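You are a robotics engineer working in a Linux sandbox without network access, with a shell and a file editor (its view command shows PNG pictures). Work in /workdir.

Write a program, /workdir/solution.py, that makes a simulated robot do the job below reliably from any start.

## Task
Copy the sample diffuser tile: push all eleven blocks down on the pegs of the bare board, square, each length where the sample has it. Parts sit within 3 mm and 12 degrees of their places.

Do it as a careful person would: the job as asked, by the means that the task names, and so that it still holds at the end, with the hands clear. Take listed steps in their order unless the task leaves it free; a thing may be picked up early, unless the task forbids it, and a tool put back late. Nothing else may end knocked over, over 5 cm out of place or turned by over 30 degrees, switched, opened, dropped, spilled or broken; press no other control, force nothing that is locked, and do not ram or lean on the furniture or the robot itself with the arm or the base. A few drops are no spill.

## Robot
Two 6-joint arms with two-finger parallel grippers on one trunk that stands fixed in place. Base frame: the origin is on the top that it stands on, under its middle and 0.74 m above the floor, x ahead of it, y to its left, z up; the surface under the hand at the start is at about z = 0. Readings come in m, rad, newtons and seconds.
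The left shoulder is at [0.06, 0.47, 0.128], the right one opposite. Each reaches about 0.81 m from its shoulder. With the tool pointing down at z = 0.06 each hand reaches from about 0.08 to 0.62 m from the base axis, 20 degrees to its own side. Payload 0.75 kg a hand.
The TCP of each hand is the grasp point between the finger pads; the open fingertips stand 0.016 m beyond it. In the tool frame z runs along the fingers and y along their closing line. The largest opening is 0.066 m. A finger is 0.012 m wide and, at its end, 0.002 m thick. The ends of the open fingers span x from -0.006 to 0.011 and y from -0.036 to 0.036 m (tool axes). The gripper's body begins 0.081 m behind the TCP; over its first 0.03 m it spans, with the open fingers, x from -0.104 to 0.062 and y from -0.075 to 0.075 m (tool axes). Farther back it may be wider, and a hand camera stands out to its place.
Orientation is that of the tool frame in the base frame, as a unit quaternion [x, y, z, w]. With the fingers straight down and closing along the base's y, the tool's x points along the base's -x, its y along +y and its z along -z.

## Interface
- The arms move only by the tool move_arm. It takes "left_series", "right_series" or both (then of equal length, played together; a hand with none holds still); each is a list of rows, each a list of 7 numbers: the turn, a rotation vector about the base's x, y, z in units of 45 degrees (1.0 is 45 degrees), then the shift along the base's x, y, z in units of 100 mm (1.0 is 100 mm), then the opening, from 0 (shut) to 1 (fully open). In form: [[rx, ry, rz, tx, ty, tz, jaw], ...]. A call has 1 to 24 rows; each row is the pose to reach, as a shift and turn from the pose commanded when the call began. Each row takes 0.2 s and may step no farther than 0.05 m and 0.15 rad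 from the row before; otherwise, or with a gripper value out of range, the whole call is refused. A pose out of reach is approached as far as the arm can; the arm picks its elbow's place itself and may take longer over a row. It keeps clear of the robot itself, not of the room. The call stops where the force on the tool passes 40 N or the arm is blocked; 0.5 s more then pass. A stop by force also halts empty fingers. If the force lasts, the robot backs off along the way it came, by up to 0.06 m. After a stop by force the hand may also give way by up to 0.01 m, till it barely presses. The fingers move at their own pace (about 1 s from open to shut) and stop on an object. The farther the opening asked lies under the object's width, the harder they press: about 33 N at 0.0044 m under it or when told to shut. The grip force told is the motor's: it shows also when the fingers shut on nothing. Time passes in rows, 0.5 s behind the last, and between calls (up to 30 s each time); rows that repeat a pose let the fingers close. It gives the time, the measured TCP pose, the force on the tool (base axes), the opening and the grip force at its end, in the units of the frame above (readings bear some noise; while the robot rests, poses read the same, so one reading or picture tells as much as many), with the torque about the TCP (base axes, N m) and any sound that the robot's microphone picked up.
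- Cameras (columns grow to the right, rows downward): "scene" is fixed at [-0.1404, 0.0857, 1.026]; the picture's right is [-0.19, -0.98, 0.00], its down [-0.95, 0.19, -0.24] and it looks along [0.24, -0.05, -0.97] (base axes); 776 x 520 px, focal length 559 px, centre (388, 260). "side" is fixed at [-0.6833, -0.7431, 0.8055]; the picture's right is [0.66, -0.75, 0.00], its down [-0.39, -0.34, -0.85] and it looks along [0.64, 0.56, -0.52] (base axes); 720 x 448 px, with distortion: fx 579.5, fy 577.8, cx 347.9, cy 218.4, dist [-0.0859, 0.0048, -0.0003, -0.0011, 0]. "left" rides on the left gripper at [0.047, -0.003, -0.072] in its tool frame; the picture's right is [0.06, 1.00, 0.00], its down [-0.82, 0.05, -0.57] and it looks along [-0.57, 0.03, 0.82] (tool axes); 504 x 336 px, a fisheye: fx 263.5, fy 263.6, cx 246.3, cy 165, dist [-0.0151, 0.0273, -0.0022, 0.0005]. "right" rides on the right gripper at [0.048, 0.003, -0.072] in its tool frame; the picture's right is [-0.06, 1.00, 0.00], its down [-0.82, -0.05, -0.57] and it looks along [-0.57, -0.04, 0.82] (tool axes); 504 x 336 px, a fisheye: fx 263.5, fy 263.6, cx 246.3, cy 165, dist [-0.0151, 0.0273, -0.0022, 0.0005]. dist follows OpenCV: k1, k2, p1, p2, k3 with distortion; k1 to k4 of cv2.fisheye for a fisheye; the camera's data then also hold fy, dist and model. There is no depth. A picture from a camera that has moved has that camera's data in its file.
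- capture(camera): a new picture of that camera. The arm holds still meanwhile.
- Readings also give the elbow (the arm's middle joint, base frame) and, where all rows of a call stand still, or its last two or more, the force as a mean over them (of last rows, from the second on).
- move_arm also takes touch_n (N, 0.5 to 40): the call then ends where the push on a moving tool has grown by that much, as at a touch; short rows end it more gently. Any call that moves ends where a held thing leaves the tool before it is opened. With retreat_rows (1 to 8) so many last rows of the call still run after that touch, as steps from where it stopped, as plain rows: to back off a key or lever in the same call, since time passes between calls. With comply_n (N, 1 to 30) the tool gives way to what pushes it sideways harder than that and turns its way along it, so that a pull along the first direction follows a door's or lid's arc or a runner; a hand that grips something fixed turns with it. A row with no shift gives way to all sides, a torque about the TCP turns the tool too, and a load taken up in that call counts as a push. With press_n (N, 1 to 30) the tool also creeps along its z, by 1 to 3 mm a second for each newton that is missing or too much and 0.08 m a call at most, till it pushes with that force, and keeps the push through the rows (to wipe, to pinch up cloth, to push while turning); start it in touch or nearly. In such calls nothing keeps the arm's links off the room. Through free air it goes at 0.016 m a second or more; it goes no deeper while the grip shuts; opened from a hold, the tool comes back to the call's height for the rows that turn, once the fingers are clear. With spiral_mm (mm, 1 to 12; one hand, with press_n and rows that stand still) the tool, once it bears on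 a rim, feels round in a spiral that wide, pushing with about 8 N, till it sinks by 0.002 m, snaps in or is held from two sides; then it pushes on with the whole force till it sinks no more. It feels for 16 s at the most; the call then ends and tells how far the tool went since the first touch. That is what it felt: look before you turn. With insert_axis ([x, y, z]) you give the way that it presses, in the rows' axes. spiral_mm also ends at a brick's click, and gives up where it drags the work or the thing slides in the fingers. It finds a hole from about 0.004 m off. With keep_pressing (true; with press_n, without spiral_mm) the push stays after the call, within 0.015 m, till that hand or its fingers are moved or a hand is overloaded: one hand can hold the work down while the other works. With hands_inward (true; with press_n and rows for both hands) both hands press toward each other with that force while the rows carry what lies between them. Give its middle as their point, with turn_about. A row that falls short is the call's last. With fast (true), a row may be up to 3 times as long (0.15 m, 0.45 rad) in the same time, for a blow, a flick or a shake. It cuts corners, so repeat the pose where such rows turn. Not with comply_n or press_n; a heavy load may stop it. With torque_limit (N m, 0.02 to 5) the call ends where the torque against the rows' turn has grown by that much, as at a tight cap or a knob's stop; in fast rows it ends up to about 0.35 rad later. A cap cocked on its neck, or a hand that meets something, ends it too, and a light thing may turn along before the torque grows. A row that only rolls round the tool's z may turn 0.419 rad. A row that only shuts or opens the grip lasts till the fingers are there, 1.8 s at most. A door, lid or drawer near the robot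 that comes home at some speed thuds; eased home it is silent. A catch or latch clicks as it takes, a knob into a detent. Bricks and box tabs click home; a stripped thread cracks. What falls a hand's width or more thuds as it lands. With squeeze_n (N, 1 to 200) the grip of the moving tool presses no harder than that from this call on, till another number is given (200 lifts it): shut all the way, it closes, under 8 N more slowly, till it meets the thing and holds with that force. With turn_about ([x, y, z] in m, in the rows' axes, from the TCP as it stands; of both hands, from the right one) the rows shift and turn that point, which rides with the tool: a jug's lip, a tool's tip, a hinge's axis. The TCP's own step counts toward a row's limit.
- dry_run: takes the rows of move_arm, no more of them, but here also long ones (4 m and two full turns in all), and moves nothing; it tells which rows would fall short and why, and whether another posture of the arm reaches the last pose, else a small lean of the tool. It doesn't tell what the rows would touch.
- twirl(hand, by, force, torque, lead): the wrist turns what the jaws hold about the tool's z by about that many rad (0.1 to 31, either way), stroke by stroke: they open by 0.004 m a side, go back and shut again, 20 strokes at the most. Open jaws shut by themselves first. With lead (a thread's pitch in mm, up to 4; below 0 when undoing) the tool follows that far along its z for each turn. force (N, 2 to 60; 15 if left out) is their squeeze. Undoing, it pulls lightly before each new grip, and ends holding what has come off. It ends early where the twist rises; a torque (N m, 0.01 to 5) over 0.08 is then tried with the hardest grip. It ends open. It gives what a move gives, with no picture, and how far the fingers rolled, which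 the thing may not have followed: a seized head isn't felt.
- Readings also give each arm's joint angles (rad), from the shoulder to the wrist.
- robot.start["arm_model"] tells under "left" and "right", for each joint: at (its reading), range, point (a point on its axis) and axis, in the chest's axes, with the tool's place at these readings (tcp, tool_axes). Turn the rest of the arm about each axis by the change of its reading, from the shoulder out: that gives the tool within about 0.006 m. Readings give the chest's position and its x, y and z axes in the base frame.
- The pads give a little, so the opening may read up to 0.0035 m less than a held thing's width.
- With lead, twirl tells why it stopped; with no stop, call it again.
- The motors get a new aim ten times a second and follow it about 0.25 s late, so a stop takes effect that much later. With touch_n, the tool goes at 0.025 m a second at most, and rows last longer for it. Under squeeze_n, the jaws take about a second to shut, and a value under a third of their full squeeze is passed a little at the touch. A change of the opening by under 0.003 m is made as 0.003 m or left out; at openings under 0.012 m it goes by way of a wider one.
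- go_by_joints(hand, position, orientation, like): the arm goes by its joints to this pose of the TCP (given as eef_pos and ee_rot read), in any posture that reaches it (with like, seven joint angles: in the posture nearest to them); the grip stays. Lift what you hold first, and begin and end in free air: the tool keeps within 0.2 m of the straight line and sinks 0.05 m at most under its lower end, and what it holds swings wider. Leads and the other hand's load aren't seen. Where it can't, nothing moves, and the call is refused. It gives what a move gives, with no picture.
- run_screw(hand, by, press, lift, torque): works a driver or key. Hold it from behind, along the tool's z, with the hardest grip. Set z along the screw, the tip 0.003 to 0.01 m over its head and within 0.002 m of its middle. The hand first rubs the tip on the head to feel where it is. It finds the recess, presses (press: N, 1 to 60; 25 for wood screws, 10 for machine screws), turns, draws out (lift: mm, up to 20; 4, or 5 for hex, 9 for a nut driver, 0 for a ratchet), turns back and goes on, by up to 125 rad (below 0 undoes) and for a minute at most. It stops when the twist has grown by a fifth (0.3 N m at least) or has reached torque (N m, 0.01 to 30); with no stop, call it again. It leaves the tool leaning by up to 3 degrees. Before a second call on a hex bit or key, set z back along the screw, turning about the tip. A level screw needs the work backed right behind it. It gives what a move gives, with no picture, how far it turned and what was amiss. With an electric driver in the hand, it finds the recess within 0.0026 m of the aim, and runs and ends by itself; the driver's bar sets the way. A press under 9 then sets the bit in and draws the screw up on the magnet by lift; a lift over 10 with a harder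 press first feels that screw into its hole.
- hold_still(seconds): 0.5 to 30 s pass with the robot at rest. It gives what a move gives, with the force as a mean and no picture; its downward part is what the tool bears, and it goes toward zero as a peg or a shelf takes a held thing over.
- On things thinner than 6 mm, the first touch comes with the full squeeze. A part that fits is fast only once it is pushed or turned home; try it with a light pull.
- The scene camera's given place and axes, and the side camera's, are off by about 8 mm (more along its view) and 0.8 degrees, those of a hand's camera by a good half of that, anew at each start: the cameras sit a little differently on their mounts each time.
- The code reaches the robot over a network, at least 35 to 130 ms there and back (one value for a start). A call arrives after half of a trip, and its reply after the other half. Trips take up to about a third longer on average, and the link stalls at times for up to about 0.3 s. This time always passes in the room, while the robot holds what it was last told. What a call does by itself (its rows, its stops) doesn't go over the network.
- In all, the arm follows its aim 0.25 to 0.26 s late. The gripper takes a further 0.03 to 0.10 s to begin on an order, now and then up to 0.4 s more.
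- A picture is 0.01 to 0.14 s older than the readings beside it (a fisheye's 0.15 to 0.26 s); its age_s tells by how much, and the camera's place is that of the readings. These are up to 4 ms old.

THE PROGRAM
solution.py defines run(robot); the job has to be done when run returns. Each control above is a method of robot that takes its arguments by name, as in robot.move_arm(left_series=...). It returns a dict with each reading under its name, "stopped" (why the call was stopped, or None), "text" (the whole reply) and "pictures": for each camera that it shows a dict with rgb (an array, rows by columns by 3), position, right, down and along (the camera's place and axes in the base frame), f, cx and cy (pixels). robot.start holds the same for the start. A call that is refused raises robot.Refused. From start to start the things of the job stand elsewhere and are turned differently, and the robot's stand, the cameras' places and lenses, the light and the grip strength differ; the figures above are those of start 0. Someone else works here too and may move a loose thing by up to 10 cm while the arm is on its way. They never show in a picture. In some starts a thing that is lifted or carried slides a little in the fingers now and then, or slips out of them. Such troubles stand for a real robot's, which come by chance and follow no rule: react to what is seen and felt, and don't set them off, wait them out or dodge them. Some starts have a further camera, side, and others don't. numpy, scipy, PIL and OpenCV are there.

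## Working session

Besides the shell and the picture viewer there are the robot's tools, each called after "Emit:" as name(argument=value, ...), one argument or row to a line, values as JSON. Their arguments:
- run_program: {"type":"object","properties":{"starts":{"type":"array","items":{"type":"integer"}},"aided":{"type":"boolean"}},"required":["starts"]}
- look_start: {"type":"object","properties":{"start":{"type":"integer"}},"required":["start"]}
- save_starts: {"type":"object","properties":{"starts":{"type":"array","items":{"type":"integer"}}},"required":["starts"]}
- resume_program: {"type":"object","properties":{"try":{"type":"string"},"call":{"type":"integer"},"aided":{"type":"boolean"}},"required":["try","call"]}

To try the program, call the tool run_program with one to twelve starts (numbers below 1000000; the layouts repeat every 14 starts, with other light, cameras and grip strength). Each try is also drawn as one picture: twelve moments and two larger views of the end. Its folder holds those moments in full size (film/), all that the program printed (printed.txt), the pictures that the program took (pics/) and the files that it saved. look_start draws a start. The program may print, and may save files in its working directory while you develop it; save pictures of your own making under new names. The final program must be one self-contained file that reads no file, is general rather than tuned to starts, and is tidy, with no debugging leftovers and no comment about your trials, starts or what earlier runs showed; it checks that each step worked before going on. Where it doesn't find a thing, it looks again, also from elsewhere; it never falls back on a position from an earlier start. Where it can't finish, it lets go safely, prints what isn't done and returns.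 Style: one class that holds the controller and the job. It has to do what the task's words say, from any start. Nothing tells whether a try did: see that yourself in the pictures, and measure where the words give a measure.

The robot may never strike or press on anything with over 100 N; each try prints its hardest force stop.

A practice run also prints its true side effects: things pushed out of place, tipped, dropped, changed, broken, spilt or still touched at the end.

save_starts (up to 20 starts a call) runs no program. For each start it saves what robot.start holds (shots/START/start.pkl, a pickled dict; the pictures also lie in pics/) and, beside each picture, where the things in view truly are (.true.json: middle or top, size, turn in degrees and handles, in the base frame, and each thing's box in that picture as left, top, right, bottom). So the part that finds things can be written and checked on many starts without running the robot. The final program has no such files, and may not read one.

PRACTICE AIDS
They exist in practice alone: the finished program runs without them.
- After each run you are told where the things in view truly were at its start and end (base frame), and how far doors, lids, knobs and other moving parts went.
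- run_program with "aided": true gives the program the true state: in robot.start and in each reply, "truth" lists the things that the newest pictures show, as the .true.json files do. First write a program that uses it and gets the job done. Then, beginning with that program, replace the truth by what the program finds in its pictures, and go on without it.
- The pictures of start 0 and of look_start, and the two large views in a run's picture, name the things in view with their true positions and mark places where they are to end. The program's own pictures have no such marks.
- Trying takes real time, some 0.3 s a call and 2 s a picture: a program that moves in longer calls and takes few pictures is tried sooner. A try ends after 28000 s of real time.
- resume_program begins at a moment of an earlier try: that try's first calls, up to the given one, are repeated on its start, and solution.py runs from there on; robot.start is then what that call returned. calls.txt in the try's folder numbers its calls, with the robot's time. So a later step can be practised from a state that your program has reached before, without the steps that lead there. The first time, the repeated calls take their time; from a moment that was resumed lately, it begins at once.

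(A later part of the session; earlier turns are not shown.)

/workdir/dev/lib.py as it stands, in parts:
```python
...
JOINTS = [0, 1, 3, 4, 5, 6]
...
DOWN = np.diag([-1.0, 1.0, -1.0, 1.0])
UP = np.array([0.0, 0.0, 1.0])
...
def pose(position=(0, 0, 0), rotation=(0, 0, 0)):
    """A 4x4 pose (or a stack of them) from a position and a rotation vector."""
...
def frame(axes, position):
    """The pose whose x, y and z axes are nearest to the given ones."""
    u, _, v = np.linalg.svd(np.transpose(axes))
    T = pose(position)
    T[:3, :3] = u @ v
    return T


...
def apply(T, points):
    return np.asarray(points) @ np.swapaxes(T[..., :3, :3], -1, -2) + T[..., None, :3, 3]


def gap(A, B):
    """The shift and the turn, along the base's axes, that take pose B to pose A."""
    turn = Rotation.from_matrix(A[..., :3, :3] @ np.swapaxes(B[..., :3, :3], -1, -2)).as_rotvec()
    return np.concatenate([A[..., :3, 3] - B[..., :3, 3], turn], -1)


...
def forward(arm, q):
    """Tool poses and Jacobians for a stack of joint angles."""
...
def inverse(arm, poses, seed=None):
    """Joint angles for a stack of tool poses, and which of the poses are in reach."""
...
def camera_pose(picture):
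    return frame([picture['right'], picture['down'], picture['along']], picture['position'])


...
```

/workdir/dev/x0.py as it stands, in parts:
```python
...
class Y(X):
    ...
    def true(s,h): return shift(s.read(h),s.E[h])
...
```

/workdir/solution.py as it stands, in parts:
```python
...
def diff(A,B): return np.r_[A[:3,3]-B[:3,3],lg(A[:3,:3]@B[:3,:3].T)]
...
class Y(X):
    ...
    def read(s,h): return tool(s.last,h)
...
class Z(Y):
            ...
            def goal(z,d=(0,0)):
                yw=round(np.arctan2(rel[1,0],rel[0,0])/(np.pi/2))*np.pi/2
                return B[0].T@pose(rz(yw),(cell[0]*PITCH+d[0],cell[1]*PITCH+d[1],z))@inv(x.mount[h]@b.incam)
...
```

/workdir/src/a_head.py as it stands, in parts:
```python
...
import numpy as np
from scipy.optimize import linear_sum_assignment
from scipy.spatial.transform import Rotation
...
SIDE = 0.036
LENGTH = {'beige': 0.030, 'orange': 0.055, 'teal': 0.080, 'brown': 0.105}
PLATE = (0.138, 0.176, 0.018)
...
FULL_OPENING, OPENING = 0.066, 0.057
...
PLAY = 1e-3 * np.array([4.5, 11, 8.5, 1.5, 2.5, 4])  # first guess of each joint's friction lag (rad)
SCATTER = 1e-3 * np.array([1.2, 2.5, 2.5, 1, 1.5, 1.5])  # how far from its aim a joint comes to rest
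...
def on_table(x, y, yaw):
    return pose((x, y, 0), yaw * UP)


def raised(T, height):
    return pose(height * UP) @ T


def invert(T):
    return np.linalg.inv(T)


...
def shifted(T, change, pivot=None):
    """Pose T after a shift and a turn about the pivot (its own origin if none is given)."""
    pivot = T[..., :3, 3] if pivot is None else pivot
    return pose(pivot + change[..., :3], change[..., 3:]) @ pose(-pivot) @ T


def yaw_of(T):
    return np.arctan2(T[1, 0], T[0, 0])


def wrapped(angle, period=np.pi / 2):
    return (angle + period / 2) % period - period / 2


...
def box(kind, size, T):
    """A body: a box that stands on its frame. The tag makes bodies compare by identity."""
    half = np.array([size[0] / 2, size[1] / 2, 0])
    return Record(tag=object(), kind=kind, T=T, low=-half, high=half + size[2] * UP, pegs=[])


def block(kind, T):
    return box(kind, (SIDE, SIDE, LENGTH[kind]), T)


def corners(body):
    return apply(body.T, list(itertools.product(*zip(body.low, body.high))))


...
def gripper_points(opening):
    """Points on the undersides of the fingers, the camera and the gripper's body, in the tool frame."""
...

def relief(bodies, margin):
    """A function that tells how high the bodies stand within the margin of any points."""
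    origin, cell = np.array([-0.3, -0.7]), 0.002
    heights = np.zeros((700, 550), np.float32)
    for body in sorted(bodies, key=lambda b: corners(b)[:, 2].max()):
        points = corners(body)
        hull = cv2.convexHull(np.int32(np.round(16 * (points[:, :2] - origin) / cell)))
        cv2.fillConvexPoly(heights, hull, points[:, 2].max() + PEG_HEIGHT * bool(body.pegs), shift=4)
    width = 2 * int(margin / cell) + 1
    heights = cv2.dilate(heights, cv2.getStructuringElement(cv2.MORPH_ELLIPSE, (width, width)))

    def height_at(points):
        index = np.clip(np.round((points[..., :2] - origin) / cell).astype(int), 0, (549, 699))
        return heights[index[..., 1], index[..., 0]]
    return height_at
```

View /workdir/start0/pics/000_scene.png

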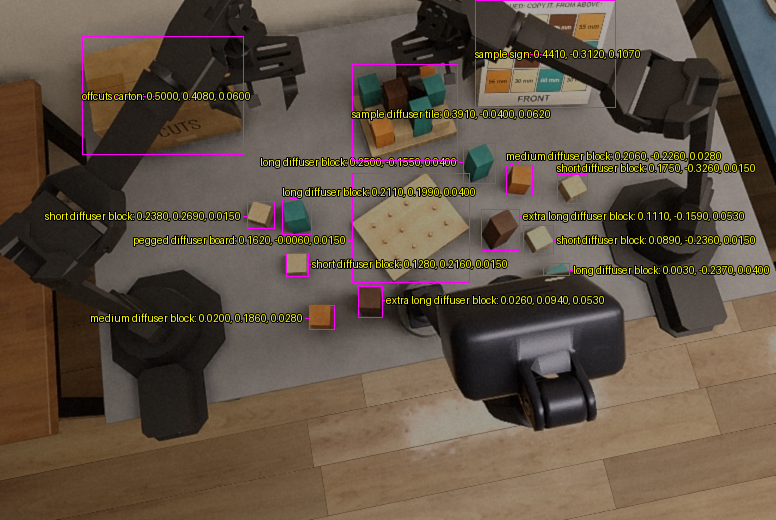

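View /workdir/start0/pics/000_side.png

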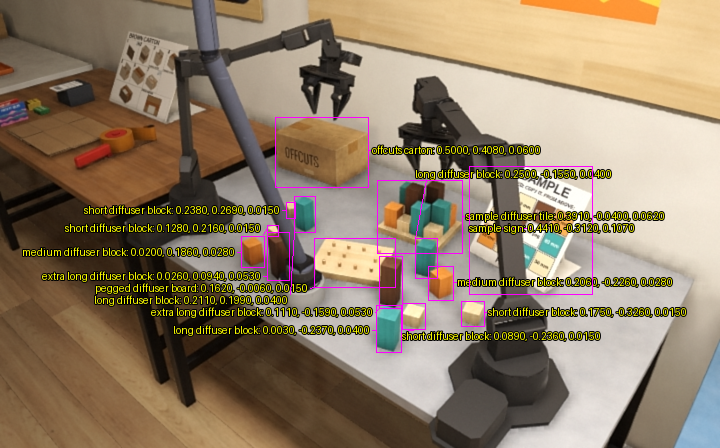

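```bash
cd /workdir; cat dev/x0.py; echo ----; cat dev/x1.py | head -70; echo ----; cat dev/t7.py | head -40; ls runs/011_start15 | head -30; python3 -c "
import json;print(json.dumps(json.load(open('shots/0/pics/000_scene.true.json')))[:1800])"
```

```text
import pickle, time
np.set_printoptions(precision=2,suppress=True,linewidth=200)
LOG=[]
U=np.array([1000,1000,1000,57.3,57.3,57.3])
def down(yaw): return rz(yaw)@np.diag([-1.,1,-1])
class X:
    def __init__(s,robot):
        s.r=robot; s.last=robot.start; s.jaw={'left':1.,'right':1.}
        LOG.append(('start',{},robot.start))
        s.arm={h:arm_of(robot.start,h) for h in s.jaw}
        s.cmd={h:tool(robot.start,h) for h in s.jaw}
        s.mount={h:inv(s.cmd[h])@campose(robot.start['pictures'][h]) for h in s.jaw}
        s.E={h:np.zeros(6) for h in s.jaw}
        s.truth={}
    def call(s,name,**kw):
        rep=getattr(s.r,name)(**kw)
        LOG.append((name,kw,rep))
        if 'left_eef_pos' in rep: s.last=rep
        if rep.get('stopped'): print(len(LOG)-1,'STOPPED',rep['stopped'])
        extra=[l for l in rep['text'].split('\n') if not l.startswith(('clock','left_','right_','chest','taken','stops so far','stopped in')) and 'joints allow' not in l]
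        if extra: print(len(LOG)-1,extra)
        return rep
    def q(s,h): return np.array(s.last[h+'_joint angles'])[JOINTS]
    def play(s,h,poses,**kw):
        for k in range(0,len(poses),24):
            c=s.cmd[h]
            rows=[[float(v) for v in np.r_[diff(T,c)[3:]/(np.pi/4),diff(T,c)[:3]*10,s.jaw[h]]] for T in poses[k:k+24]]
            rep=s.call('move_arm',**{h+'_series':rows},**kw)
            s.cmd[h]=poses[k:k+24][-1]
        return rep
    def line(s,A,B,step=0.04):
        d=diff(B,A)
        n=int(max(1,np.ceil(np.linalg.norm(d[:3])/step),np.ceil(np.linalg.norm(d[3:])/0.13)))
        return [pose(rv(d[3:]*(i+1)/n)@A[:3,:3],A[:3,3]+d[:3]*(i+1)/n) for i in range(n)]
    def dither(s,h,T,amp=1.,n=10,hold=1):
        q,e=ik(s.arm[h],T,s.q(h))
        A=np.array([10,18,-16,20,14,20])*1e-3*amp
        F0=fk(s.arm[h],q)[0]
        out=[]
        for i in range(n):
            out+=[shift(T,diff(fk(s.arm[h],q+A*(-1)**i*(1-i/n))[0],F0))]*hold
        return out+[T,T]
    def look(s,h):
        p=s.call('capture',camera=h)['pictures'][h]
        v=make_view(p);v.read=v.T@inv(s.mount[h])
        v.T=shift(v.read,s.E[h])@s.mount[h]
        return v
def shift(T,d): return pose(rv(d[3:])@T[:3,:3],T[:3,3]+d[:3])
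def bodies_of(truth):
    B=[]
    for t in truth:
        if 'board' in t['name']: B.insert(0,plate(pose(rz(np.radians(t['yaw']+90)),t['centre'][:2]+[0])))
        if 'block' in t['name']:
            kind=[k for k,l in LENGTH.items() if abs(l-t['size'][2])<.002][0]
            B.append(block(kind,pose(rz(np.radians(t['yaw'])),t['centre'][:2]+[0])))
    return B
PLAY=np.array([3.5,8,9,1.5,2,4])*1e-3
class Y(X):
    def __init__(s,robot):
        super().__init__(robot); s.u={h:np.zeros(6) for h in s.jaw}
    def read(s,h): return tool(s.last,h)
    def true(s,h): return shift(s.read(h),s.E[h])
    def step(s,h,T,comp=True,hold=1,stepl=0.04,**kw):
        a=s.arm[h];q=s.q(h)
        d=diff(T,s.true(h))
        qa,_=ik(a,s.read(h),q);qb,_=ik(a,shift(s.read(h),d),qa)
        dq=qb-qa
        ex=(np.tanh(dq/0.001)*PLAY-s.u[h])*np.minimum(1,np.abs(dq)/0.001) if comp else np.zeros(6)
        J=fk(a,qb)[1]
        rep=s.play(h,s.line(s.cmd[h],shift(s.cmd[h],d+J@ex),stepl)+[shift(s.cmd[h],d+J@ex)]*hold,**kw)
        qc,_=ik(a,s.read(h),qb)
        s.u[h]=np.clip(s.u[h]+dq+ex-(qc-qa),-PLAY,PLAY)
        return rep
    def servo(s,h,T,tol=0.0007,n=8,tip=0.0):
        for i in range(n):
            e=diff(s.true(h)@pose(t=(0,0,tip)),T@pose(t=(0,0,tip)))
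            if i: print('     servo',e*U)
            if np.hypot(*e[:2])<tol and abs(e[2])<0.002 and np.linalg.norm(e[3:])<0.012: break
            s.step(h,T)
    def locate(s,h,B,use,reaches=(30,15,8,4,2),held=None):
        v=s.look(h)
        free=[(['eye'],v.read[:3,3],np.eye(3),np.r_[[.01]*3,[.06]*3])]
        if held is not None:
            held.T=v.T@held.incam; k=len(B);B=B+[held];use=use+[k]
            free=[(['eye',k],)+free[0][1:],([k],v.T@inv(s.mount[h])[:,3][:4],np.eye(3),np.r_[[.004]*3,[.06]*3])]
            free[1]=(free[1][0],free[1][1][:3])+free[1][2:]
        res=fit(v,B,use,free,reaches=reaches)
        s.E[h]=diff(v.T@inv(s.mount[h]),v.read)
        if held is not None: held.incam=inv(v.T)@held.T
        print('  look',len(LOG)-1,'E',s.E[h]*U,{k:(int(a),int(b)) for k,(a,b) in res.share.items()},round(res.rms,2))
        cv2.imwrite(f'fit{len(LOG)-1:03d}.png',draw(v,res,2))
        return v
----
def run(robot):
    x=X(robot)
    try:
        B=bodies_of(robot.start['truth'])
        rng=np.random.default_rng(0)
        for h in ('right','left'):
            T=x.cmd[h].copy();T[2,3]=0.26;x.play(h,x.line(x.cmd[h],T))
            T=pose(down(0),(0.2,.3 if h=='left' else -.3,.26));x.play(h,x.line(x.cmd[h],T))
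        for h in ('left',):
            T0=B[0].T@pose(down(0),(-.02,0,0.09))
            T=T0.copy();T[2,3]=.2
            x.play(h,x.line(x.cmd[h],T));x.play(h,x.line(x.cmd[h],T0))
            first=True
            for amp,n,hold in ((0,0,1),(1,10,1),(1.5,10,1),(1,10,2),(1,20,1),(1.5,20,1)):
                print('amp',amp,n,hold)
                for k in range(6):
                    T=shift(T0,np.r_[rng.normal(0,.002,3),rng.normal(0,.01,3)])
                    x.play(h,[T]+x.dither(h,T,amp,n,hold))
                    v=x.look(h)
                    res=fit(v,B,[0],[(['eye'],v.read[:3,3],np.eye(3),np.r_[[.01]*3,[.06]*3])],reaches=(40,20,10,5,3,2) if first else (10,5,3,2))
                    first=False
                    true=v.T@inv(x.mount[h]);x.E[h]=diff(true,v.read)
                    print('  read-cmd',diff(v.read,T)*U,'true-read',x.E[h]*U,'true-cmd',diff(true,T)*U,'settle',(diff(v.read,tool(x.last,h))*U)[:3],round(res.rms,2))
    finally:
        pickle.dump(LOG,open('log.pkl','wb'))
----
from v2 import *
import pickle,json
def bodies_of(truth):
    B=[]
    for t in truth:
        if 'board' in t['name']: B.insert(0,plate(pose(rz(np.radians(t['yaw']+90)),t['centre'][:2]+[0])))
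        if 'block' in t['name']:
            kind=[k for k,l in LENGTH.items() if abs(l-t['size'][2])<.002][0]
            B.append(block(kind,pose(rz(np.radians(t['yaw'])),t['centre'][:2]+[0])))
    return B
if __name__=='__main__':
  out=[];errs=[]
  for s in range(54):
    st=pickle.load(open(f'../shots/{s}/start.pkl','rb'))
    B=bodies_of(json.load(open(f'../shots/{s}/pics/000_scene.true.json'))['things'])
    v=make_view(st['pictures']['scene'])
    res=fit(v,B,list(range(len(B))),[(['eye'],v.T[:3,3],np.eye(3),np.r_[[.015]*3,[.02]*3])],reaches=(20,12,6,3,2))
    g=res.good.mean()
    errs.append(np.r_[res.x[0]*[1e3,1e3,1e3,57.3,57.3,57.3],g,res.rms])
    h,w=v.rgb.shape[:2]
    uv=np.stack(np.meshgrid(np.arange(w),np.arange(h)),-1).reshape(-1,2)
    who=cast(B,v.T[:3,3],unproj(v.p,uv)@v.T[:3,:3].T)[1].reshape(h,w)
    for f in np.unique(who):
        if f<0: continue
        m=cv2.erode((who==f).astype(np.uint8),np.ones((5,5)))>0
        a,b=res.share[f//3]
        if m.sum()>8 and a>.6*b:
            out.append(np.r_[s,KINDS.index(B[f//3].kind),f%3,np.median(v.p['rgb'][m],0),np.median(v.F[m],0),v.white])
  np.set_printoptions(precision=2,suppress=True,linewidth=200)
  errs=np.array(errs);print(errs.std(0),np.abs(errs).max(0),np.sort(errs[:,6])[:8])
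  out=np.array(out);np.save('../tmp/col.npy',out)
  im=np.full((900,1500,3),255,np.uint8)
  col={1:(0,180,180),2:(0,100,255),3:(0,0,120),4:(160,160,0)}
  for o in out:
    clip=o[3:6].max()>245
    for x,y,ox in ((o[6],o[7],0),):
        cv2.circle(im,(int(450+x*350),int(800-y*700)),3,col[int(o[1])],1 if clip else -1)
    cv2.circle(im,(int(900+(o[7]+o[6])*350),int(200-o[8]*300)),3,col[int(o[1])],1 if clip else -1)
  for t in np.arange(-1.2,1.3,.2):
    cv2.line(im,(int(450+t*350),0),(int(450+t*350),900),(200,200,200)) if t<.9 else 0;cv2.line(im,(0,int(800-t*700)),(760,int(800-t*700)),(200,200,200))
calls.txt
film
film.png
fit007.png
fit010.png
fit012.png
fit014.png
fit020.png
fit187.png
fit191.png
fit193.png
fit195.png
fit201.png
fit337.png
log.pkl
pics
printed.txt
solution.py
{"time_s": 0.0, "things": [{"name": "pegged diffuser board", "centre": [0.162, -0.006, 0.015], "size": [0.176, 0.138, 0.03], "yaw": -65.0, "tilt": 0, "foot_top_z": [0.0, 0.03], "box": [352, 173, 469, 282]}, {"name": "medium diffuser block", "centre": [0.02, 0.186, 0.028], "size": [0.036, 0.036, 0.055], "yaw": -102.0, "tilt": 0, "foot_top_z": [0.0, 0.055], "box": [309, 305, 334, 329]}, {"name": "short diffuser block", "centre": [0.089, -0.236, 0.015], "size": [0.036, 0.036, 0.03], "yaw": -75.0, "tilt": 0, "foot_top_z": [0.0, 0.03], "box": [523, 225, 553, 253]}, {"name": "long diffuser block", "centre": [0.25, -0.155, 0.04], "size": [0.036, 0.036, 0.08], "yaw": -76.0, "tilt": 0, "foot_top_z": [0.0, 0.08], "box": [463, 143, 495, 183]}, {"name": "short diffuser block", "centre": [0.128, 0.216, 0.015], "size": [0.036, 0.036, 0.03], "yaw": -99.0, "tilt": 0, "foot_top_z": [0.0, 0.03], "box": [286, 253, 308, 276]}, {"name": "short diffuser block", "centre": [0.175, -0.326, 0.015], "size": [0.036, 0.036, 0.03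], "yaw": -75.0, "tilt": 0, "foot_top_z": [0.0, 0.03], "box": [557, 174, 587, 203]}, {"name": "extra long diffuser block", "centre": [0.026, 0.094, 0.053], "size": [0.036, 0.036, 0.105], "yaw": -103.0, "tilt": 0, "foot_top_z": [0.0, 0.105], "box": [358, 286, 382, 317]}, {"name": "long diffuser block", "centre": [0.211, 0.199, 0.04], "size": [0.036, 0.036, 0.08], "yaw": -89.0, "tilt": 0, "foot_top_z": [0.0, 0.08], "box": [282, 199, 311, 234]}, {"name": "long diffuser block", "centre": [0.003, -0.237, 0.04], "size": [0.036, 0.036, 0.08], "yaw": -72.0, "tilt": 0, "foot_top_z": [0.0, 0.08], "box": [543, 263, 569, 275]}, {"name": "short diffuser block", "centre": [0.238, 0.269, 0.015], "size": [0.036, 0.036, 0.03], "yaw": -118.0, "tilt": 0, "foot_top_z": [0.0, 0.03], "box": [247,
```

```bash
cd /workdir; python3 -c "
import pickle,numpy as np
s=pickle.load(open('shots/0/start.pkl','rb'))
print(s.keys())
print(s['arm_model'])
print({k:(v if k!='rgb' else v.shape) for k,v in s['pictures']['left'].items()})
"; head -30 runs/011_start15/calls.txt; tail -5 runs/011_start15/calls.txt; ls runs/011_start15/pics | head; ls runs/011_start15/pics | wc -l
```

```text
dict_keys(['stopped', 'text', 'clock', 'left_eef_pos', 'left_ee_rot', 'left_contact_force', 'left_moment', 'left_gripper_width', 'left_grip_force', 'left_joint angles', 'left_elbow', 'right_eef_pos', 'right_ee_rot', 'right_contact_force', 'right_moment', 'right_gripper_width', 'right_grip_force', 'right_joint angles', 'right_elbow', 'chest position', 'chest axes', 'pictures', 'arm_model'])
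{'left': {'at': [0.86464, 0.07278, 0.0, 1.24582, 0.00087, 1.84516, 0.8608], 'range': [[-3.05433, 3.05433], [-1.81514, 1.22173], [0.0, 0.0], [0.03491, 3.10669], [-3.05433, 3.05433], [-1.8326, 2.19911], [-3.05433, 3.05433]], 'point': [[0.06, 0.47, -0.048], [0.06, 0.47, 0.0], [0.06, 0.47, 0.0], [0.1127, 0.4082, 0.2949], [0.2384, 0.2609, 0.3448], [0.3012, 0.1872, 0.3698], [0.2997, 0.1889, 0.2651]], 'axis': [[0.0, 0.0, -1.0], [0.7608, 0.649, 0.0], [0.0, 0.0, 0.0], [0.7608, 0.649, 0.0], [-0.6284, 0.7367, -0.2495], [0.761, 0.6488, -0.0009], [0.015, -0.0163, 0.9998]], 'slides': [False, False, False, False, False, False, False], 'tcp': [0.2983, 0.1904, 0.1701], 'tool_axes': [[-0.9999, 0.0031, 0.0143], [0.0033, 0.9999, 0.0162], [-0.0142, 0.0163, -0.9998]]}, 'right': {'at': [0.93794, 0.42935, 0.0, 1.02678, 0.00209, 1.70746, 0.93009], 'range': [[-3.05433, 3.05433], [-1.81514, 1.22173], [0.0, 0.0], [0.03491, 3.10669], [-3.05433, 3.05433], [-1.8326, 2.19911], [-3.05433, 3.05433]], 'point': [[0.06, -0.47, -0.048], [0.06, -0.47, 0.0], [0.06, -0.47, 0.0], [0.1659, -0.3257, 0.248], [0.2834, -0.1654, 0.2709], [0.3422, -0.0853, 0.2824], [0.3406, -0.0871, 0.1777]], 'axis': [[0.0, 0.0, 1.0], [-0.8063, 0.5915, 0.0], [0.0, 0.0, 0.0], [-0.8063, 0.5915, 0.0], [0.5876, 0.801, 0.1145], [-0.8065, 0.5913, 0.0021], [-0.0147, -0.0165, -0.9998]], 'slides': [False, False, False, False, False, False, False], 'tcp': [0.3393, -0.0886, 0.0827], 'tool_axes': [[-0.9999, -0.0071, 0.014], [-0.0073, 0.9998, -0.0164], [-0.0139, -0.0165, -0.9998]]}}
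{'position': array([0.252 , 0.1858, 0.3697]), 'right': array([-0.0554,  0.9983,  0.0168]), 'down': array([0.8259, 0.0364, 0.5627]), 'along': array([ 0.5611,  0.0451, -0.8265]), 'f': 263.5, 'cx': 246.3, 'cy': 165.0, 'fy': 263.6, 'dist': array([-0.0151,  0.0273, -0.0022,  0.0005]), 'model': 'fisheye', 'age_s': 0.223, 'rgb': (336, 504, 3)}
1 0.8 s move_arm
2 2.5 s move_arm
3 3.4 s move_arm
4 5.2 s move_arm
5 5.3 s capture
6 7.9 s move_arm
7 7.9 s capture
8 10.1 s move_arm
9 11.4 s move_arm
10 11.5 s capture
11 12.8 s move_arm
12 12.8 s capture
13 13.9 s move_arm
14 14.0 s capture
15 15.7 s move_arm
16 17.6 s move_arm
17 17.7 s capture
18 19.7 s move_arm
19 21.1 s move_arm
20 21.1 s capture
21 22.3 s move_arm
22 23.2 s move_arm
23 23.3 s capture
24 24.4 s move_arm
25 24.4 s capture
26 25.5 s move_arm
27 25.5 s capture
28 26.6 s move_arm
29 26.7 s capture
30 27.7 s move_arm
334 221.2 s move_arm
335 222.2 s move_arm
336 223.3 s move_arm
337 223.4 s capture
338 224.7 s move_arm
000_left.json
000_left.png
000_right.json
000_right.png
000_scene.json
000_scene.png
000_side.json
000_side.png
006_left.json
006_left.png
304
```

```bash
cd /workdir; python3 -c "
import cv2,numpy as np
ims=[cv2.imread('runs/011_start15/fit%03d.png'%k) for k in (7,10,14,20,201,337)]
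ims=[cv2.resize(i,(756,504),interpolation=cv2.INTER_AREA) for i in ims]
cv2.imwrite('tmp/m.png',np.vstack([np.hstack(ims[0:2]),np.hstack(ims[2:4]),np.hstack(ims[4:6])]))
"
```

```text
(no output)
```

View /workdir/tmp/m.png

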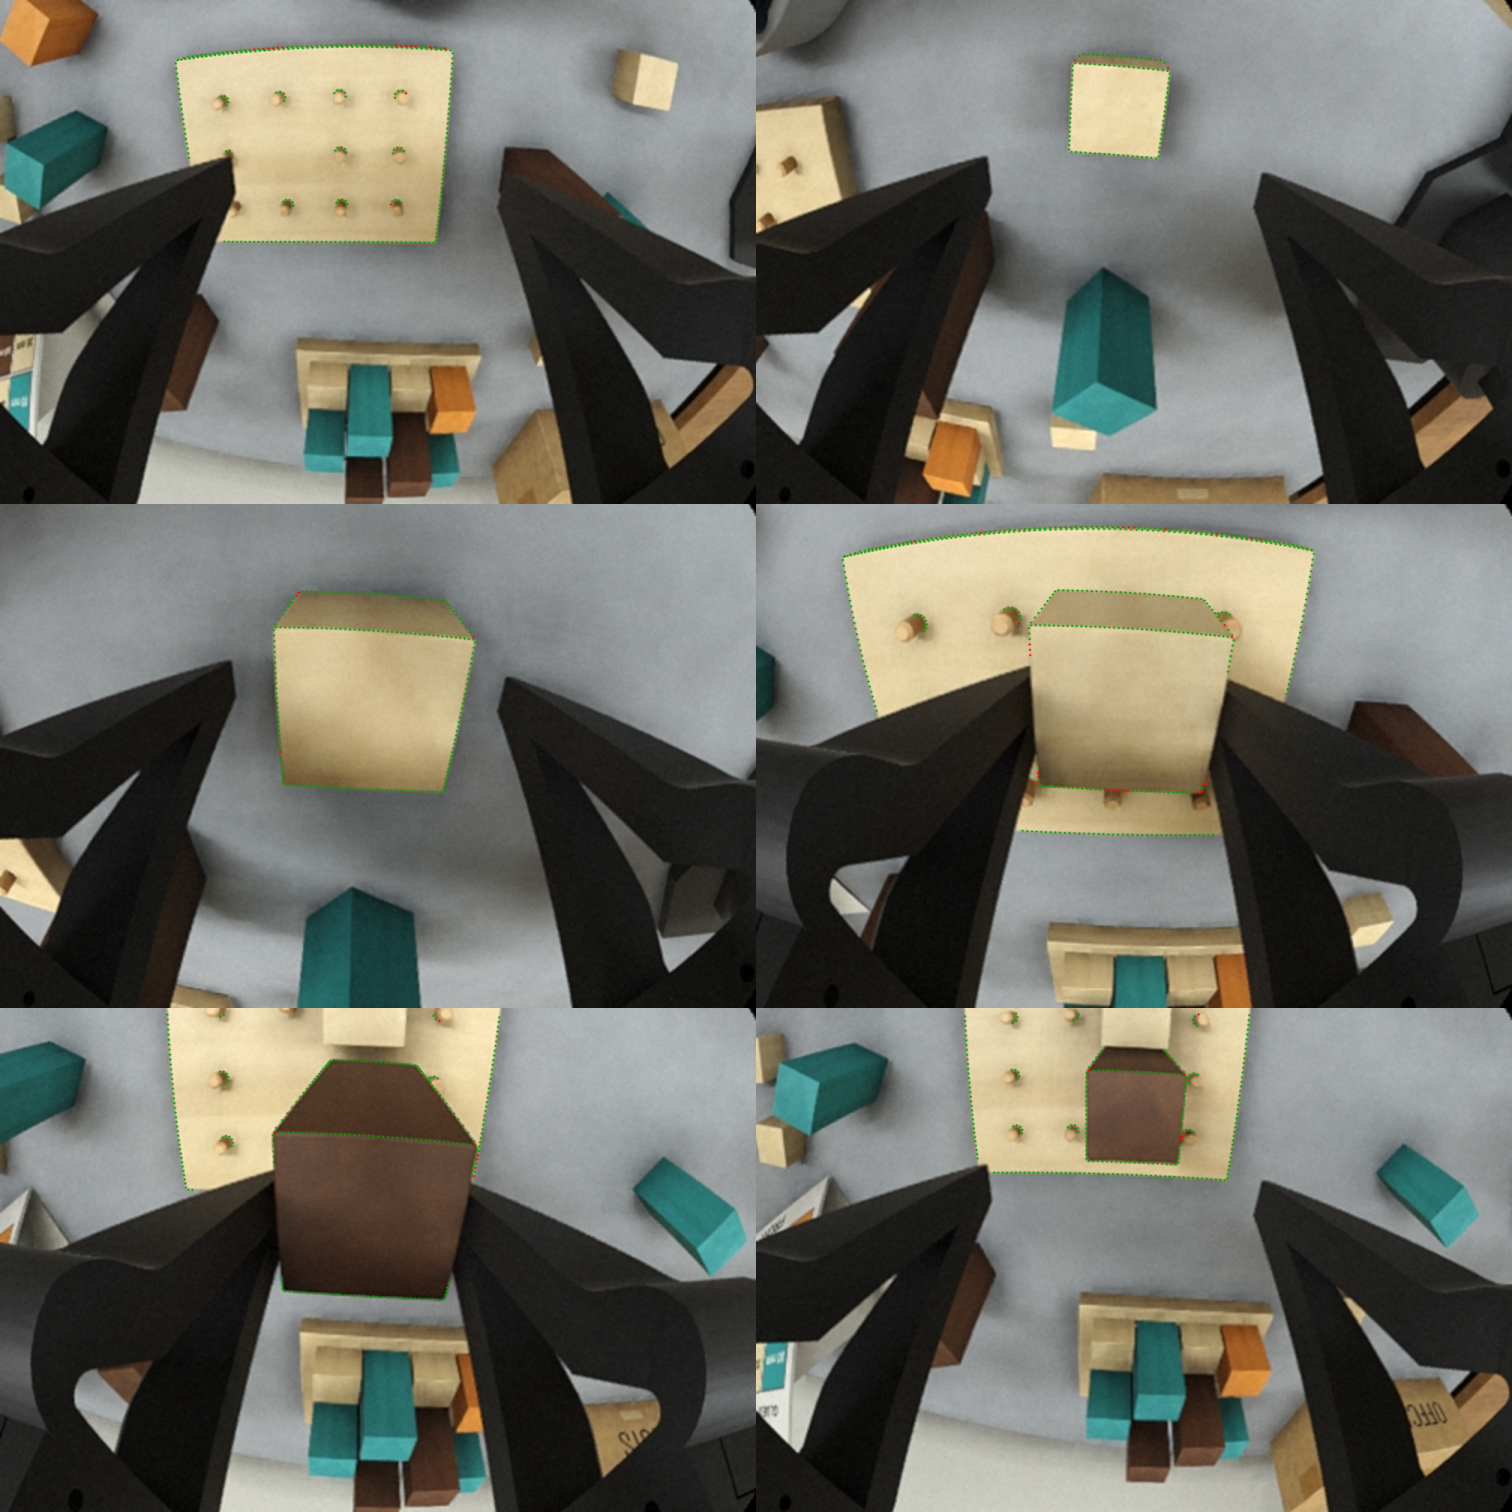

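```bash
cd /workdir; df -h . | tail -1; cd dev; cat > t21.py <<'EOF'
from lib import *
import pickle,time
np.set_printoptions(precision=2,suppress=True,linewidth=200)
L=pickle.load(open('../runs/011_start15/log.pkl','rb'))
start=L[0][2]
def mk(name):
    model = start['arm_model'][name]
    chest = frame(start['chest axes'], start['chest position'])
    axes = np.array(model['axis'])[JOINTS] @ chest[:3,:3].T
    return Record(points=apply(chest, np.array(model['point'])[JOINTS]), axes=axes/np.linalg.norm(axes,axis=1,keepdims=True), at=np.array(model['at'])[JOINTS], limits=np.array(model['range'])[JOINTS], home=chest @ frame(model['tool_axes'], model['tcp']))
a=mk('left')
R=[r for n,k,r in L if 'left_eef_pos' in r]
q=np.array([np.array(r['left_joint angles'])[JOINTS] for r in R])
T=np.array([pose(r['left_eef_pos'],Rotation.from_quat(r['left_ee_rot']).as_rotvec()) for r in R])
F=forward(a,q)[0]
g=gap(T,F)*[1e3,1e3,1e3,57.3,57.3,57.3]
print(g.mean(0),g.std(0),np.abs(g).max(0))
t=time.time();q2,ok=inverse(a,T);print(time.time()-t,len(T),ok.mean(),np.abs(q2-q).max(0)*1000)
rng=np.random.default_rng(0)
for n in ('left','right'):
    a=mk(n);s=1 if n=='left' else -1
    P=np.array([pose((rng.uniform(-.04,.35),s*rng.uniform(-.05,.38),rng.uniform(.03,.15)),rng.uniform(-3.14,3.14)*UP)@DOWN@pose(rotation=(0,rng.uniform(-.8,.8),0)) for _ in range(500)])
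    t=time.time();q,ok=inverse(a,P);print(time.time()-t,ok.mean(),q[ok].min(0),q[ok].max(0))
    e=np.abs(gap(P,forward(a,q)[0])).max(1);print((e<1e-4).mean())
    bad=~ok
    print(np.c_[np.hypot(P[bad,0,3]-.06,P[bad,1,3]-s*.47),P[bad,2,3],q[bad],e[bad]][:12])
EOF
python3 t21.py
```

```text
/dev/vda        252G  2.1G   80G   3% /
[ 0.02  0.02 -0.05  0.    0.01  0.03] [0.35 0.22 0.31 0.07 0.05 0.07] [0.82 0.54 0.81 0.2  0.15 0.21]
0.009115219116210938 191 1.0 [2.14 3.4  6.44 2.49 4.6  3.61]
0.03567147254943848 0.912 [-0.01 -1.04  0.63 -1.48  0.23 -2.95] [2.55 1.03 2.99 1.96 2.05 2.95]
0.976
[[ 0.16  0.04  0.93  0.1   2.34 -0.04  1.39  3.1   0.  ]
 [ 0.56  0.13  1.02  0.96  0.5   0.22  2.14  0.52  0.07]
 [ 0.21  0.05  0.68  0.21  2.14 -0.11  1.49  3.02  0.  ]
 [ 0.35  0.04  1.67  0.59  1.5  -0.03  1.71  3.1   0.  ]
 [ 0.38  0.15  1.44  0.12  1.68  0.    1.36 -3.08  0.  ]
 [ 0.52  0.1   1.19  1.23  0.03 -0.48  2.28  2.19  0.01]
 [ 0.44  0.14  1.83  0.74  0.83 -0.18  2.12 -0.34  0.  ]
 [ 0.42  0.09  1.    0.12  1.95  0.04  0.79  3.    0.  ]
 [ 0.16  0.14  3.1  -0.97  2.75 -0.79  1.45  1.74  0.  ]
 [ 0.53  0.14  1.19  0.93  0.51 -0.11  2.18  2.88  0.04]
 [ 0.26  0.07  1.49 -0.25  2.4   0.03  0.85  2.96  0.  ]
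 [ 0.36  0.06  1.23  0.03  2.15 -0.04  0.73 -2.99  0.  ]]
0.034928083419799805 0.916 [-0.06 -1.07  0.35 -1.38  0.24 -2.9 ] [2.95 1.12 2.98 1.56 2.03 2.94]
0.98
[[ 0.47  0.13  1.44  1.    0.47 -0.35  2.37  2.61  0.02]
 [ 0.47  0.11  1.4   0.92  0.59 -0.02  2.17  3.11  0.  ]
 [ 0.32  0.12  0.62  0.34  1.6   0.02  1.83 -3.11  0.  ]
 [ 0.49  0.1   1.77  0.77  0.84 -0.02  1.86  3.09  0.  ]
 [ 0.3   0.15  1.26 -0.11  1.97 -0.01  1.37  3.05  0.  ]
 [ 0.42  0.15  1.4   0.07  1.77  0.03  1.04  3.03  0.  ]
 [ 0.57  0.1   0.89  0.99  0.56  0.43  2.03 -2.27  0.06]
 [ 0.11  0.11  3.17 -0.67  2.73 -0.52  1.61  2.41  0.  ]
 [ 0.39  0.1   1.72  0.08  1.91  0.02  1.    3.    0.  ]
 [ 0.34  0.04  0.72 -0.07  2.63 -0.22 -0.17 -2.96  0.  ]
 [ 0.48  0.09  1.8   1.05  0.51 -0.49  2.22 -0.74  0.  ]
 [ 0.29  0.15  1.68  0.1   1.77 -0.06  1.69  2.99  0.  ]]
```

```bash
cd /workdir; cat > src/c_job.py <<'EOF'
# --------------------------------------------------------------------------------------------- the robot

class TileBuilder:
    """The controller of both arms and the job. A step that fails raises RuntimeError and is tried anew."""

    def __init__(self, robot):
        self.robot = robot
        self.arms = [self.make_arm('left', 1), self.make_arm('right', -1)]
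        self.take_readings(robot.start)
        self.cameras = {name: Record(T=camera_pose(picture), white=None)
                        for name, picture in robot.start['pictures'].items() if name in ('scene', 'side')}
        self.board = None
        self.pattern, self.seated = {}, {}  # by cell: the length that belongs there, the block that is there
        self.loose, self.scenery = [], []

    def make_arm(self, name, side):
        start = self.robot.start
        model, chest = start['arm_model'][name], frame(start['chest axes'], start['chest position'])
        at, limits, points, axes = (np.array(model[key])[JOINTS] for key in ('at', 'range', 'point', 'axis'))
        home = chest @ frame(model['tool_axes'], model['tcp'])
        mount = invert(home) @ camera_pose(start['pictures'][name])
        return Record(name=name, side=side, at=at, limits=limits, points=apply(chest, points), home=home,
                      axes=axes @ chest[:3, :3].T / np.linalg.norm(axes, axis=1, keepdims=True),
                      told_mount=mount, mount=mount, white=None, jaw=1.0, held=None, grip=None,
                      aim=at, friction=np.c_[0 * PLAY, PLAY], sightings=[],
                      doubt=np.array([np.diag([0.008 ** 2, (0.3 * play) ** 2]) for play in PLAY]))

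    # ----------------------------------------------------------------------------------------- moving

    def take_readings(self, reply):
        for arm in self.arms:
            arm.q = np.array(reply[arm.name + '_joint angles'])[JOINTS]
            arm.opening = reply[arm.name + '_gripper_width']
            arm.force = np.array(reply[arm.name + '_contact_force'])

    def misreading(self, arm, q):
        """By how much the true joint angles exceed their readings near q, as the pictures have shown."""
        if not arm.sightings:
            return 0 * q
        places, errors = (np.array(column) for column in zip(*arm.sightings))
        apart = (((np.vstack([q, places[-1]])[:, None] - places) * (1, 1, 1, 1, 1, 0.3)) ** 2).sum(2)
        weights = 1 / (apart + 0.2 ** 2) ** 2
        usual = weights @ errors / weights.sum(1, keepdims=True)
        return usual[:-1] + (errors[-1] - usual[-1]) * np.exp(-apart[:-1, -1:] / 0.4 ** 2)

    def joints(self, arm):
        return arm.q + self.misreading(arm, arm.q[None])[0]

    def tool(self, arm):
        """Where the tool truly is."""
        return forward(arm, self.joints(arm)[None])[0][0]

    def rows(self, arm, aims):
        poses = forward(arm, np.vstack([arm.aim, aims]))[0]
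        change = gap(poses[1:], poses[0])
        rows = np.c_[change[:, 3:] / (np.pi / 4), 10 * change[:, :3], np.full(len(change), arm.jaw)]
        return {arm.name + '_series': rows.tolist()}

    def play(self, arm, aims, **options):
        """Command a series of joint aims. Returns whether the series ran to its end."""
        for first in range(0, len(aims), 24):
            reply = self.robot.move_arm(**self.rows(arm, aims[first:first + 24]), **options)
            self.take_readings(reply)
            arm.aim = aims[first:first + 24][-1]
            whole = not reply['stopped'] and 'out of reach' not in reply['text']
            if reply['stopped']:
                arm.aim = arm.q
            elif not whole:
                self.reset_aim(arm)
            if arm.held and arm.opening < 0.8 * SIDE:
                self.loose.append(arm.held)
                arm.held = None
                raise RuntimeError('the block slipped out of the hand')
            if not whole:
                return False
        return True

    def reset_aim(self, arm):
        """Command a known pose just above the present one, for the rows that follow to count from."""
        T = raised(forward(arm, arm.q[None])[0], 0.01)
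        arm.aim = inverse(arm, T, arm.q)[0][0]
        self.take_readings(self.robot.go_by_joints(
            hand=arm.name, position=T[0, :3, 3].tolist(), like=np.insert(arm.aim, 2, 0).tolist(),
            orientation=Rotation.from_matrix(T[0, :3, :3]).as_quat().tolist()))

    def follow(self, arm, path, free=True):
        """Take the joint readings along a path, aiming beyond it by the lag that friction causes."""
        lag, way, aims = arm.aim - arm.q, np.zeros(6), []
        for step, q in zip(np.diff(np.vstack([arm.q, path]), axis=0), path):
            moving = np.minimum(np.abs(step) / 0.001, 1)
            way += moving * (np.sign(step) - way)
            lag = lag + moving * (arm.friction[:, 0] + np.sign(step) * arm.friction[:, 1] - lag)
            aims.append(q + lag)
        arm.doubt[:, 0, 0] += (0.01 * np.linalg.norm(path[-1] - arm.q)) ** 2 + (0.3 * SCATTER) ** 2
        if not self.play(arm, np.array(aims + aims[-1:])):
            raise RuntimeError(f'the {arm.name} arm was stopped on its way')
        for j in np.flatnonzero(free & (np.abs(way) > 0.9)):
            h = np.array([1, way[j]])
            gain = arm.doubt[j] @ h / (h @ arm.doubt[j] @ h + SCATTER[j] ** 2)
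            arm.friction[j] += gain * (arm.aim[j] - arm.q[j] - h @ arm.friction[j])
            arm.doubt[j] -= np.outer(gain, h @ arm.doubt[j])

    def readings_for(self, arm, poses):
        """The joint readings that put the true tool at these poses, in steps as short as rows."""
        poses = in_steps(np.concatenate([self.tool(arm)[None], poses]))
        path = [self.joints(arm)]
        for T in poses:
            q, reached = inverse(arm, T[None], path[-1])
            if not reached[0]:
                raise RuntimeError(f'the way is out of reach of the {arm.name} arm')
            path.append(q[0])
        return path[1:] - self.misreading(arm, np.array(path[1:]))

    def glide(self, arm, *poses):
        self.follow(arm, self.readings_for(arm, np.array(poses)))

    def nudge(self, arm, goal, point, slack, free=True):
        """A small move toward a tool pose, by just those joints that gain more than their scatter costs.

        The slack tells what errors matter, in the turn and in the place of the given point.
        """
        (T,), (J,) = forward(arm, self.joints(arm)[None])
        lever, wanted = point - T[:3, 3], gap(goal, T)
        J[:3] += np.cross(J[3:].T, lever).T
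        wanted[:3] += np.cross(wanted[3:], lever)
        J, wanted = J / slack[:, None], wanted / slack
        steps = []
        for used in itertools.product((0, 1), repeat=6):
            step = np.linalg.lstsq(J * used, wanted, rcond=None)[0]
            steps.append((((J @ step - wanted) ** 2).sum() + ((J * used * SCATTER) ** 2).sum(), step))
        step = min(steps[1:], key=lambda pair: pair[0])[1]
        count = 1 + int(np.abs(step).max() / 0.04)
        self.follow(arm, arm.q + np.outer(np.arange(1, count + 1) / count, step), free)

    def set_opening(self, arm, opening):
        arm.jaw = opening / FULL_OPENING
        self.play(arm, np.array([arm.aim] * 3))

    def bodies(self):
        return self.tile() + self.loose + self.scenery

    def tile(self):
        return [self.board, *self.seated.values()] if self.board else []

    def route(self, arm, start, goal, load=None, clearance=0.018):
        """Tool poses from start to goal that pass round the mast and low over all else, with a load."""
        ends = inverse(arm, np.array([start, goal]))[0]
        points = gripper_points(FULL_OPENING)
        if load is not None:
            points = np.concatenate([points, load])
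        share = np.linspace(0, 1, 41)[:, None]
        poses = forward(arm, ends[0] + share * (ends[1] - ends[0]))[0]
        straight = start[:3, 3] + share * (goal[:3, 3] - start[:3, 3])
        away = straight * (1, 1, 0) + (0.03, 0, 0)
        for bulge in (0, 0.03, 0.06, 0.1):
            poses[:, :3, 3] = straight + bulge * np.sin(np.pi * share) * away / np.linalg.norm(
                away, axis=1, keepdims=True)
            room = mast_distance(apply(poses, points)).min(1)
            if room.min() >= min(room[0], room[-1], 0.07) - 0.003:
                break
        places = apply(poses, points)
        lack = (relief([b for b in self.bodies() if b is not arm.held], clearance)(places) - places[..., 2]).max(1)
        needed = maximum_filter1d(poses[:, 2, 3] + lack + clearance, 5)
        height = np.maximum(poses[:, 2, 3], needed)
        poses[:, 2, 3] = np.minimum(np.maximum.accumulate(height), np.maximum.accumulate(height[::-1])[::-1])
        return np.concatenate([poses, [goal]])

    def travel(self, arm, goal):
        for other in self.arms:
            if other is not arm:
                self.park(other)
        load = apply(arm.grip @ invert(arm.held.T), corners(arm.held)) if arm.held else None
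        self.glide(arm, *self.route(arm, self.tool(arm), goal, load))

    def park(self, arm):
        rest = pose((0.25, 0.47 * arm.side, 0.27)) @ DOWN
        if np.linalg.norm(gap(rest, self.tool(arm))[:3]) > 0.05:
            self.glide(arm, *self.route(arm, self.tool(arm), rest))

    # ---------------------------------------------------------------------------------------- looking

    def hand_view(self, arm):
        picture = self.robot.capture(camera=arm.name)['pictures'][arm.name]
        arm.q = inverse(arm, (camera_pose(picture) @ invert(arm.told_mount))[None], arm.q)[0][0]
        return picture
EOF
python3 - <<'EOF'
import re
p='/workdir/src/a_head.py';s=open(p).read()
s=s.replace("from scipy.optimize import","from scipy.ndimage import maximum_filter1d\nfrom scipy.optimize import")
s=s.replace('''def yaw_of(T):''','''def in_steps(poses):
    """Poses along the line through the given ones, 3 cm or 0.1 rad apart at most; the first is left out."""
    changes = gap(poses[1:], poses[:-1])
    lengths = np.maximum(np.linalg.norm(changes[:, :3], axis=1) / 0.03, np.linalg.norm(changes[:, 3:], axis=1) / 0.1)
    marks = np.r_[0, np.cumsum(lengths + 1e-9)]
    places = np.interp(np.linspace(0, marks[-1], int(marks[-1]) + 2)[1:], marks, np.arange(len(poses)))
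    index = np.minimum(places.astype(int), len(changes) - 1)
    return shifted(poses[index], changes[index] * (places - index)[:, None])


def yaw_of(T):''')
s=s.replace('''def relief(bodies, margin):''','''def mast_distance(points):
    """How far points are from the robot's mast, which has a broad foot and leans back."""
    x, y, z = np.moveaxis(points, -1, 0)
    return np.minimum(np.hypot(x + 0.15 * z, y) - 0.02, np.maximum(np.hypot(x, y) - 0.05, z - 0.05))


def relief(bodies, margin):''')
open(p,'w').write(s)
EOF
cat > dev/dbg.py <<'EOF'

# ======================================================================= development only
import pickle, time, traceback
np.set_printoptions(precision=2, suppress=True, linewidth=220)
U = np.array([1e3, 1e3, 1e3, 57.3, 57.3, 57.3])
TRACE = open('trace.txt', 'w')
def note(*a):
    print(*a, file=TRACE, flush=True)

class Proxy:
    def __init__(s, robot):
        s.r = robot; s.start = robot.start; s.Refused = robot.Refused; s.log = [('start', {}, robot.start)]; s.n = 0
        s.truth = robot.start.get('truth')
    def __getattr__(s, name):
        def call(**kw):
            try:
                rep = getattr(s.r, name)(**kw)
            except s.r.Refused as e:
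                note('REFUSED', name, e); raise
            s.n += 1
            s.log.append((name, kw, rep))
            if rep.get('truth'): s.truth = rep['truth']
            if rep.get('stopped'): note(s.n, 'STOPPED', rep['stopped'])
            extra = [l for l in rep['text'].split('\n') if not l.startswith(('clock', 'left_', 'right_', 'chest', 'taken', 'stops so far', 'stopped in', 'truth')) and 'joints allow' not in l and 'every row is in reach' not in l]
            if extra: note(s.n, name, extra)
            return rep
        return call

def true_bodies(truth):
    B = []
    for t in truth:
        if 'board' in t['name']:
            B.insert(0, box('beige', PLATE, on_table(*t['centre'][:2], wrapped(np.radians(t['yaw'] + 90), np.pi))))
        if 'block' in t['name'] and t['tilt'] < 5:
            kind = [k for k, l in LENGTH.items() if abs(l - t['size'][2]) < .002]
            if kind: B.append(block(kind[0], on_table(*t['centre'][:2], np.radians(t['yaw']))))
    return B
EOF
cat > dev/g1.py <<'EOF'
def run(robot):
    r = Proxy(robot); j = TileBuilder(r); out = {}
    try:
        B = true_bodies(robot.start['truth']); j.board = B[0]; j.loose = B[1:]
        for arm in j.arms:
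            q0 = arm.q.copy()
            j.reset_aim(arm); note('sync', (arm.aim - arm.q) * 1e3, (arm.q - q0) * 1e3)
        for arm in j.arms:
            T = j.tool(arm); rest = pose((0.25, 0.47 * arm.side, 0.27)) @ DOWN
            back = pose((0.25, T[1, 3], max(T[2, 3], 0.24))) @ DOWN
            up = raised(T, max(0, 0.235 - T[2, 3]))
            try:
                j.glide(arm, up, back, rest)
            except RuntimeError as e:
                note(e); j.glide(arm, back, rest)
            note('park', gap(j.tool(arm), rest) * U, arm.friction.T * 1e3)
            out[arm.name + '_park'] = j.hand_view(arm)
        for c in j.cameras:
            out[c] = r.capture(camera=c)['pictures'][c]; out[c + '_truth'] = r.truth
        x, y = B[0].T[:2, 3]
        for arm in j.arms:
            goals = dict(board=pose((x - 0.02, y + 0.03 * arm.side, 0.2)) @ DOWN,
                         sample=pose((0.3, 0.04 + 0.1 * arm.side, 0.25), -arm.side * 0.8 * UP) @ DOWN,
                         search=pose((0.06, 0.27 * arm.side, 0.22), -arm.side * np.pi / 2 * UP) @ DOWN)
            for k, G in goals.items():
                try:
                    j.travel(arm, G)
                except RuntimeError as e:
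                    note(k, e); continue
                note(arm.name, k, gap(j.tool(arm), G) * U, arm.friction.T * 1e3)
                out[arm.name + '_' + k] = j.hand_view(arm)
        j.park(arm)
    except Exception:
        traceback.print_exc()
    finally:
        out['start'] = robot.start
        pickle.dump(out, open('out.pkl', 'wb'))
        pickle.dump([(n, k, {a: b for a, b in rep.items() if a != 'pictures'}) for n, k, rep in r.log], open('log.pkl', 'wb'))
EOF
cat src/a_head.py src/b_see.py src/c_job.py dev/dbg.py dev/g1.py > solution.py; python3 -m py_compile solution.py
```

```text
(no output)
```

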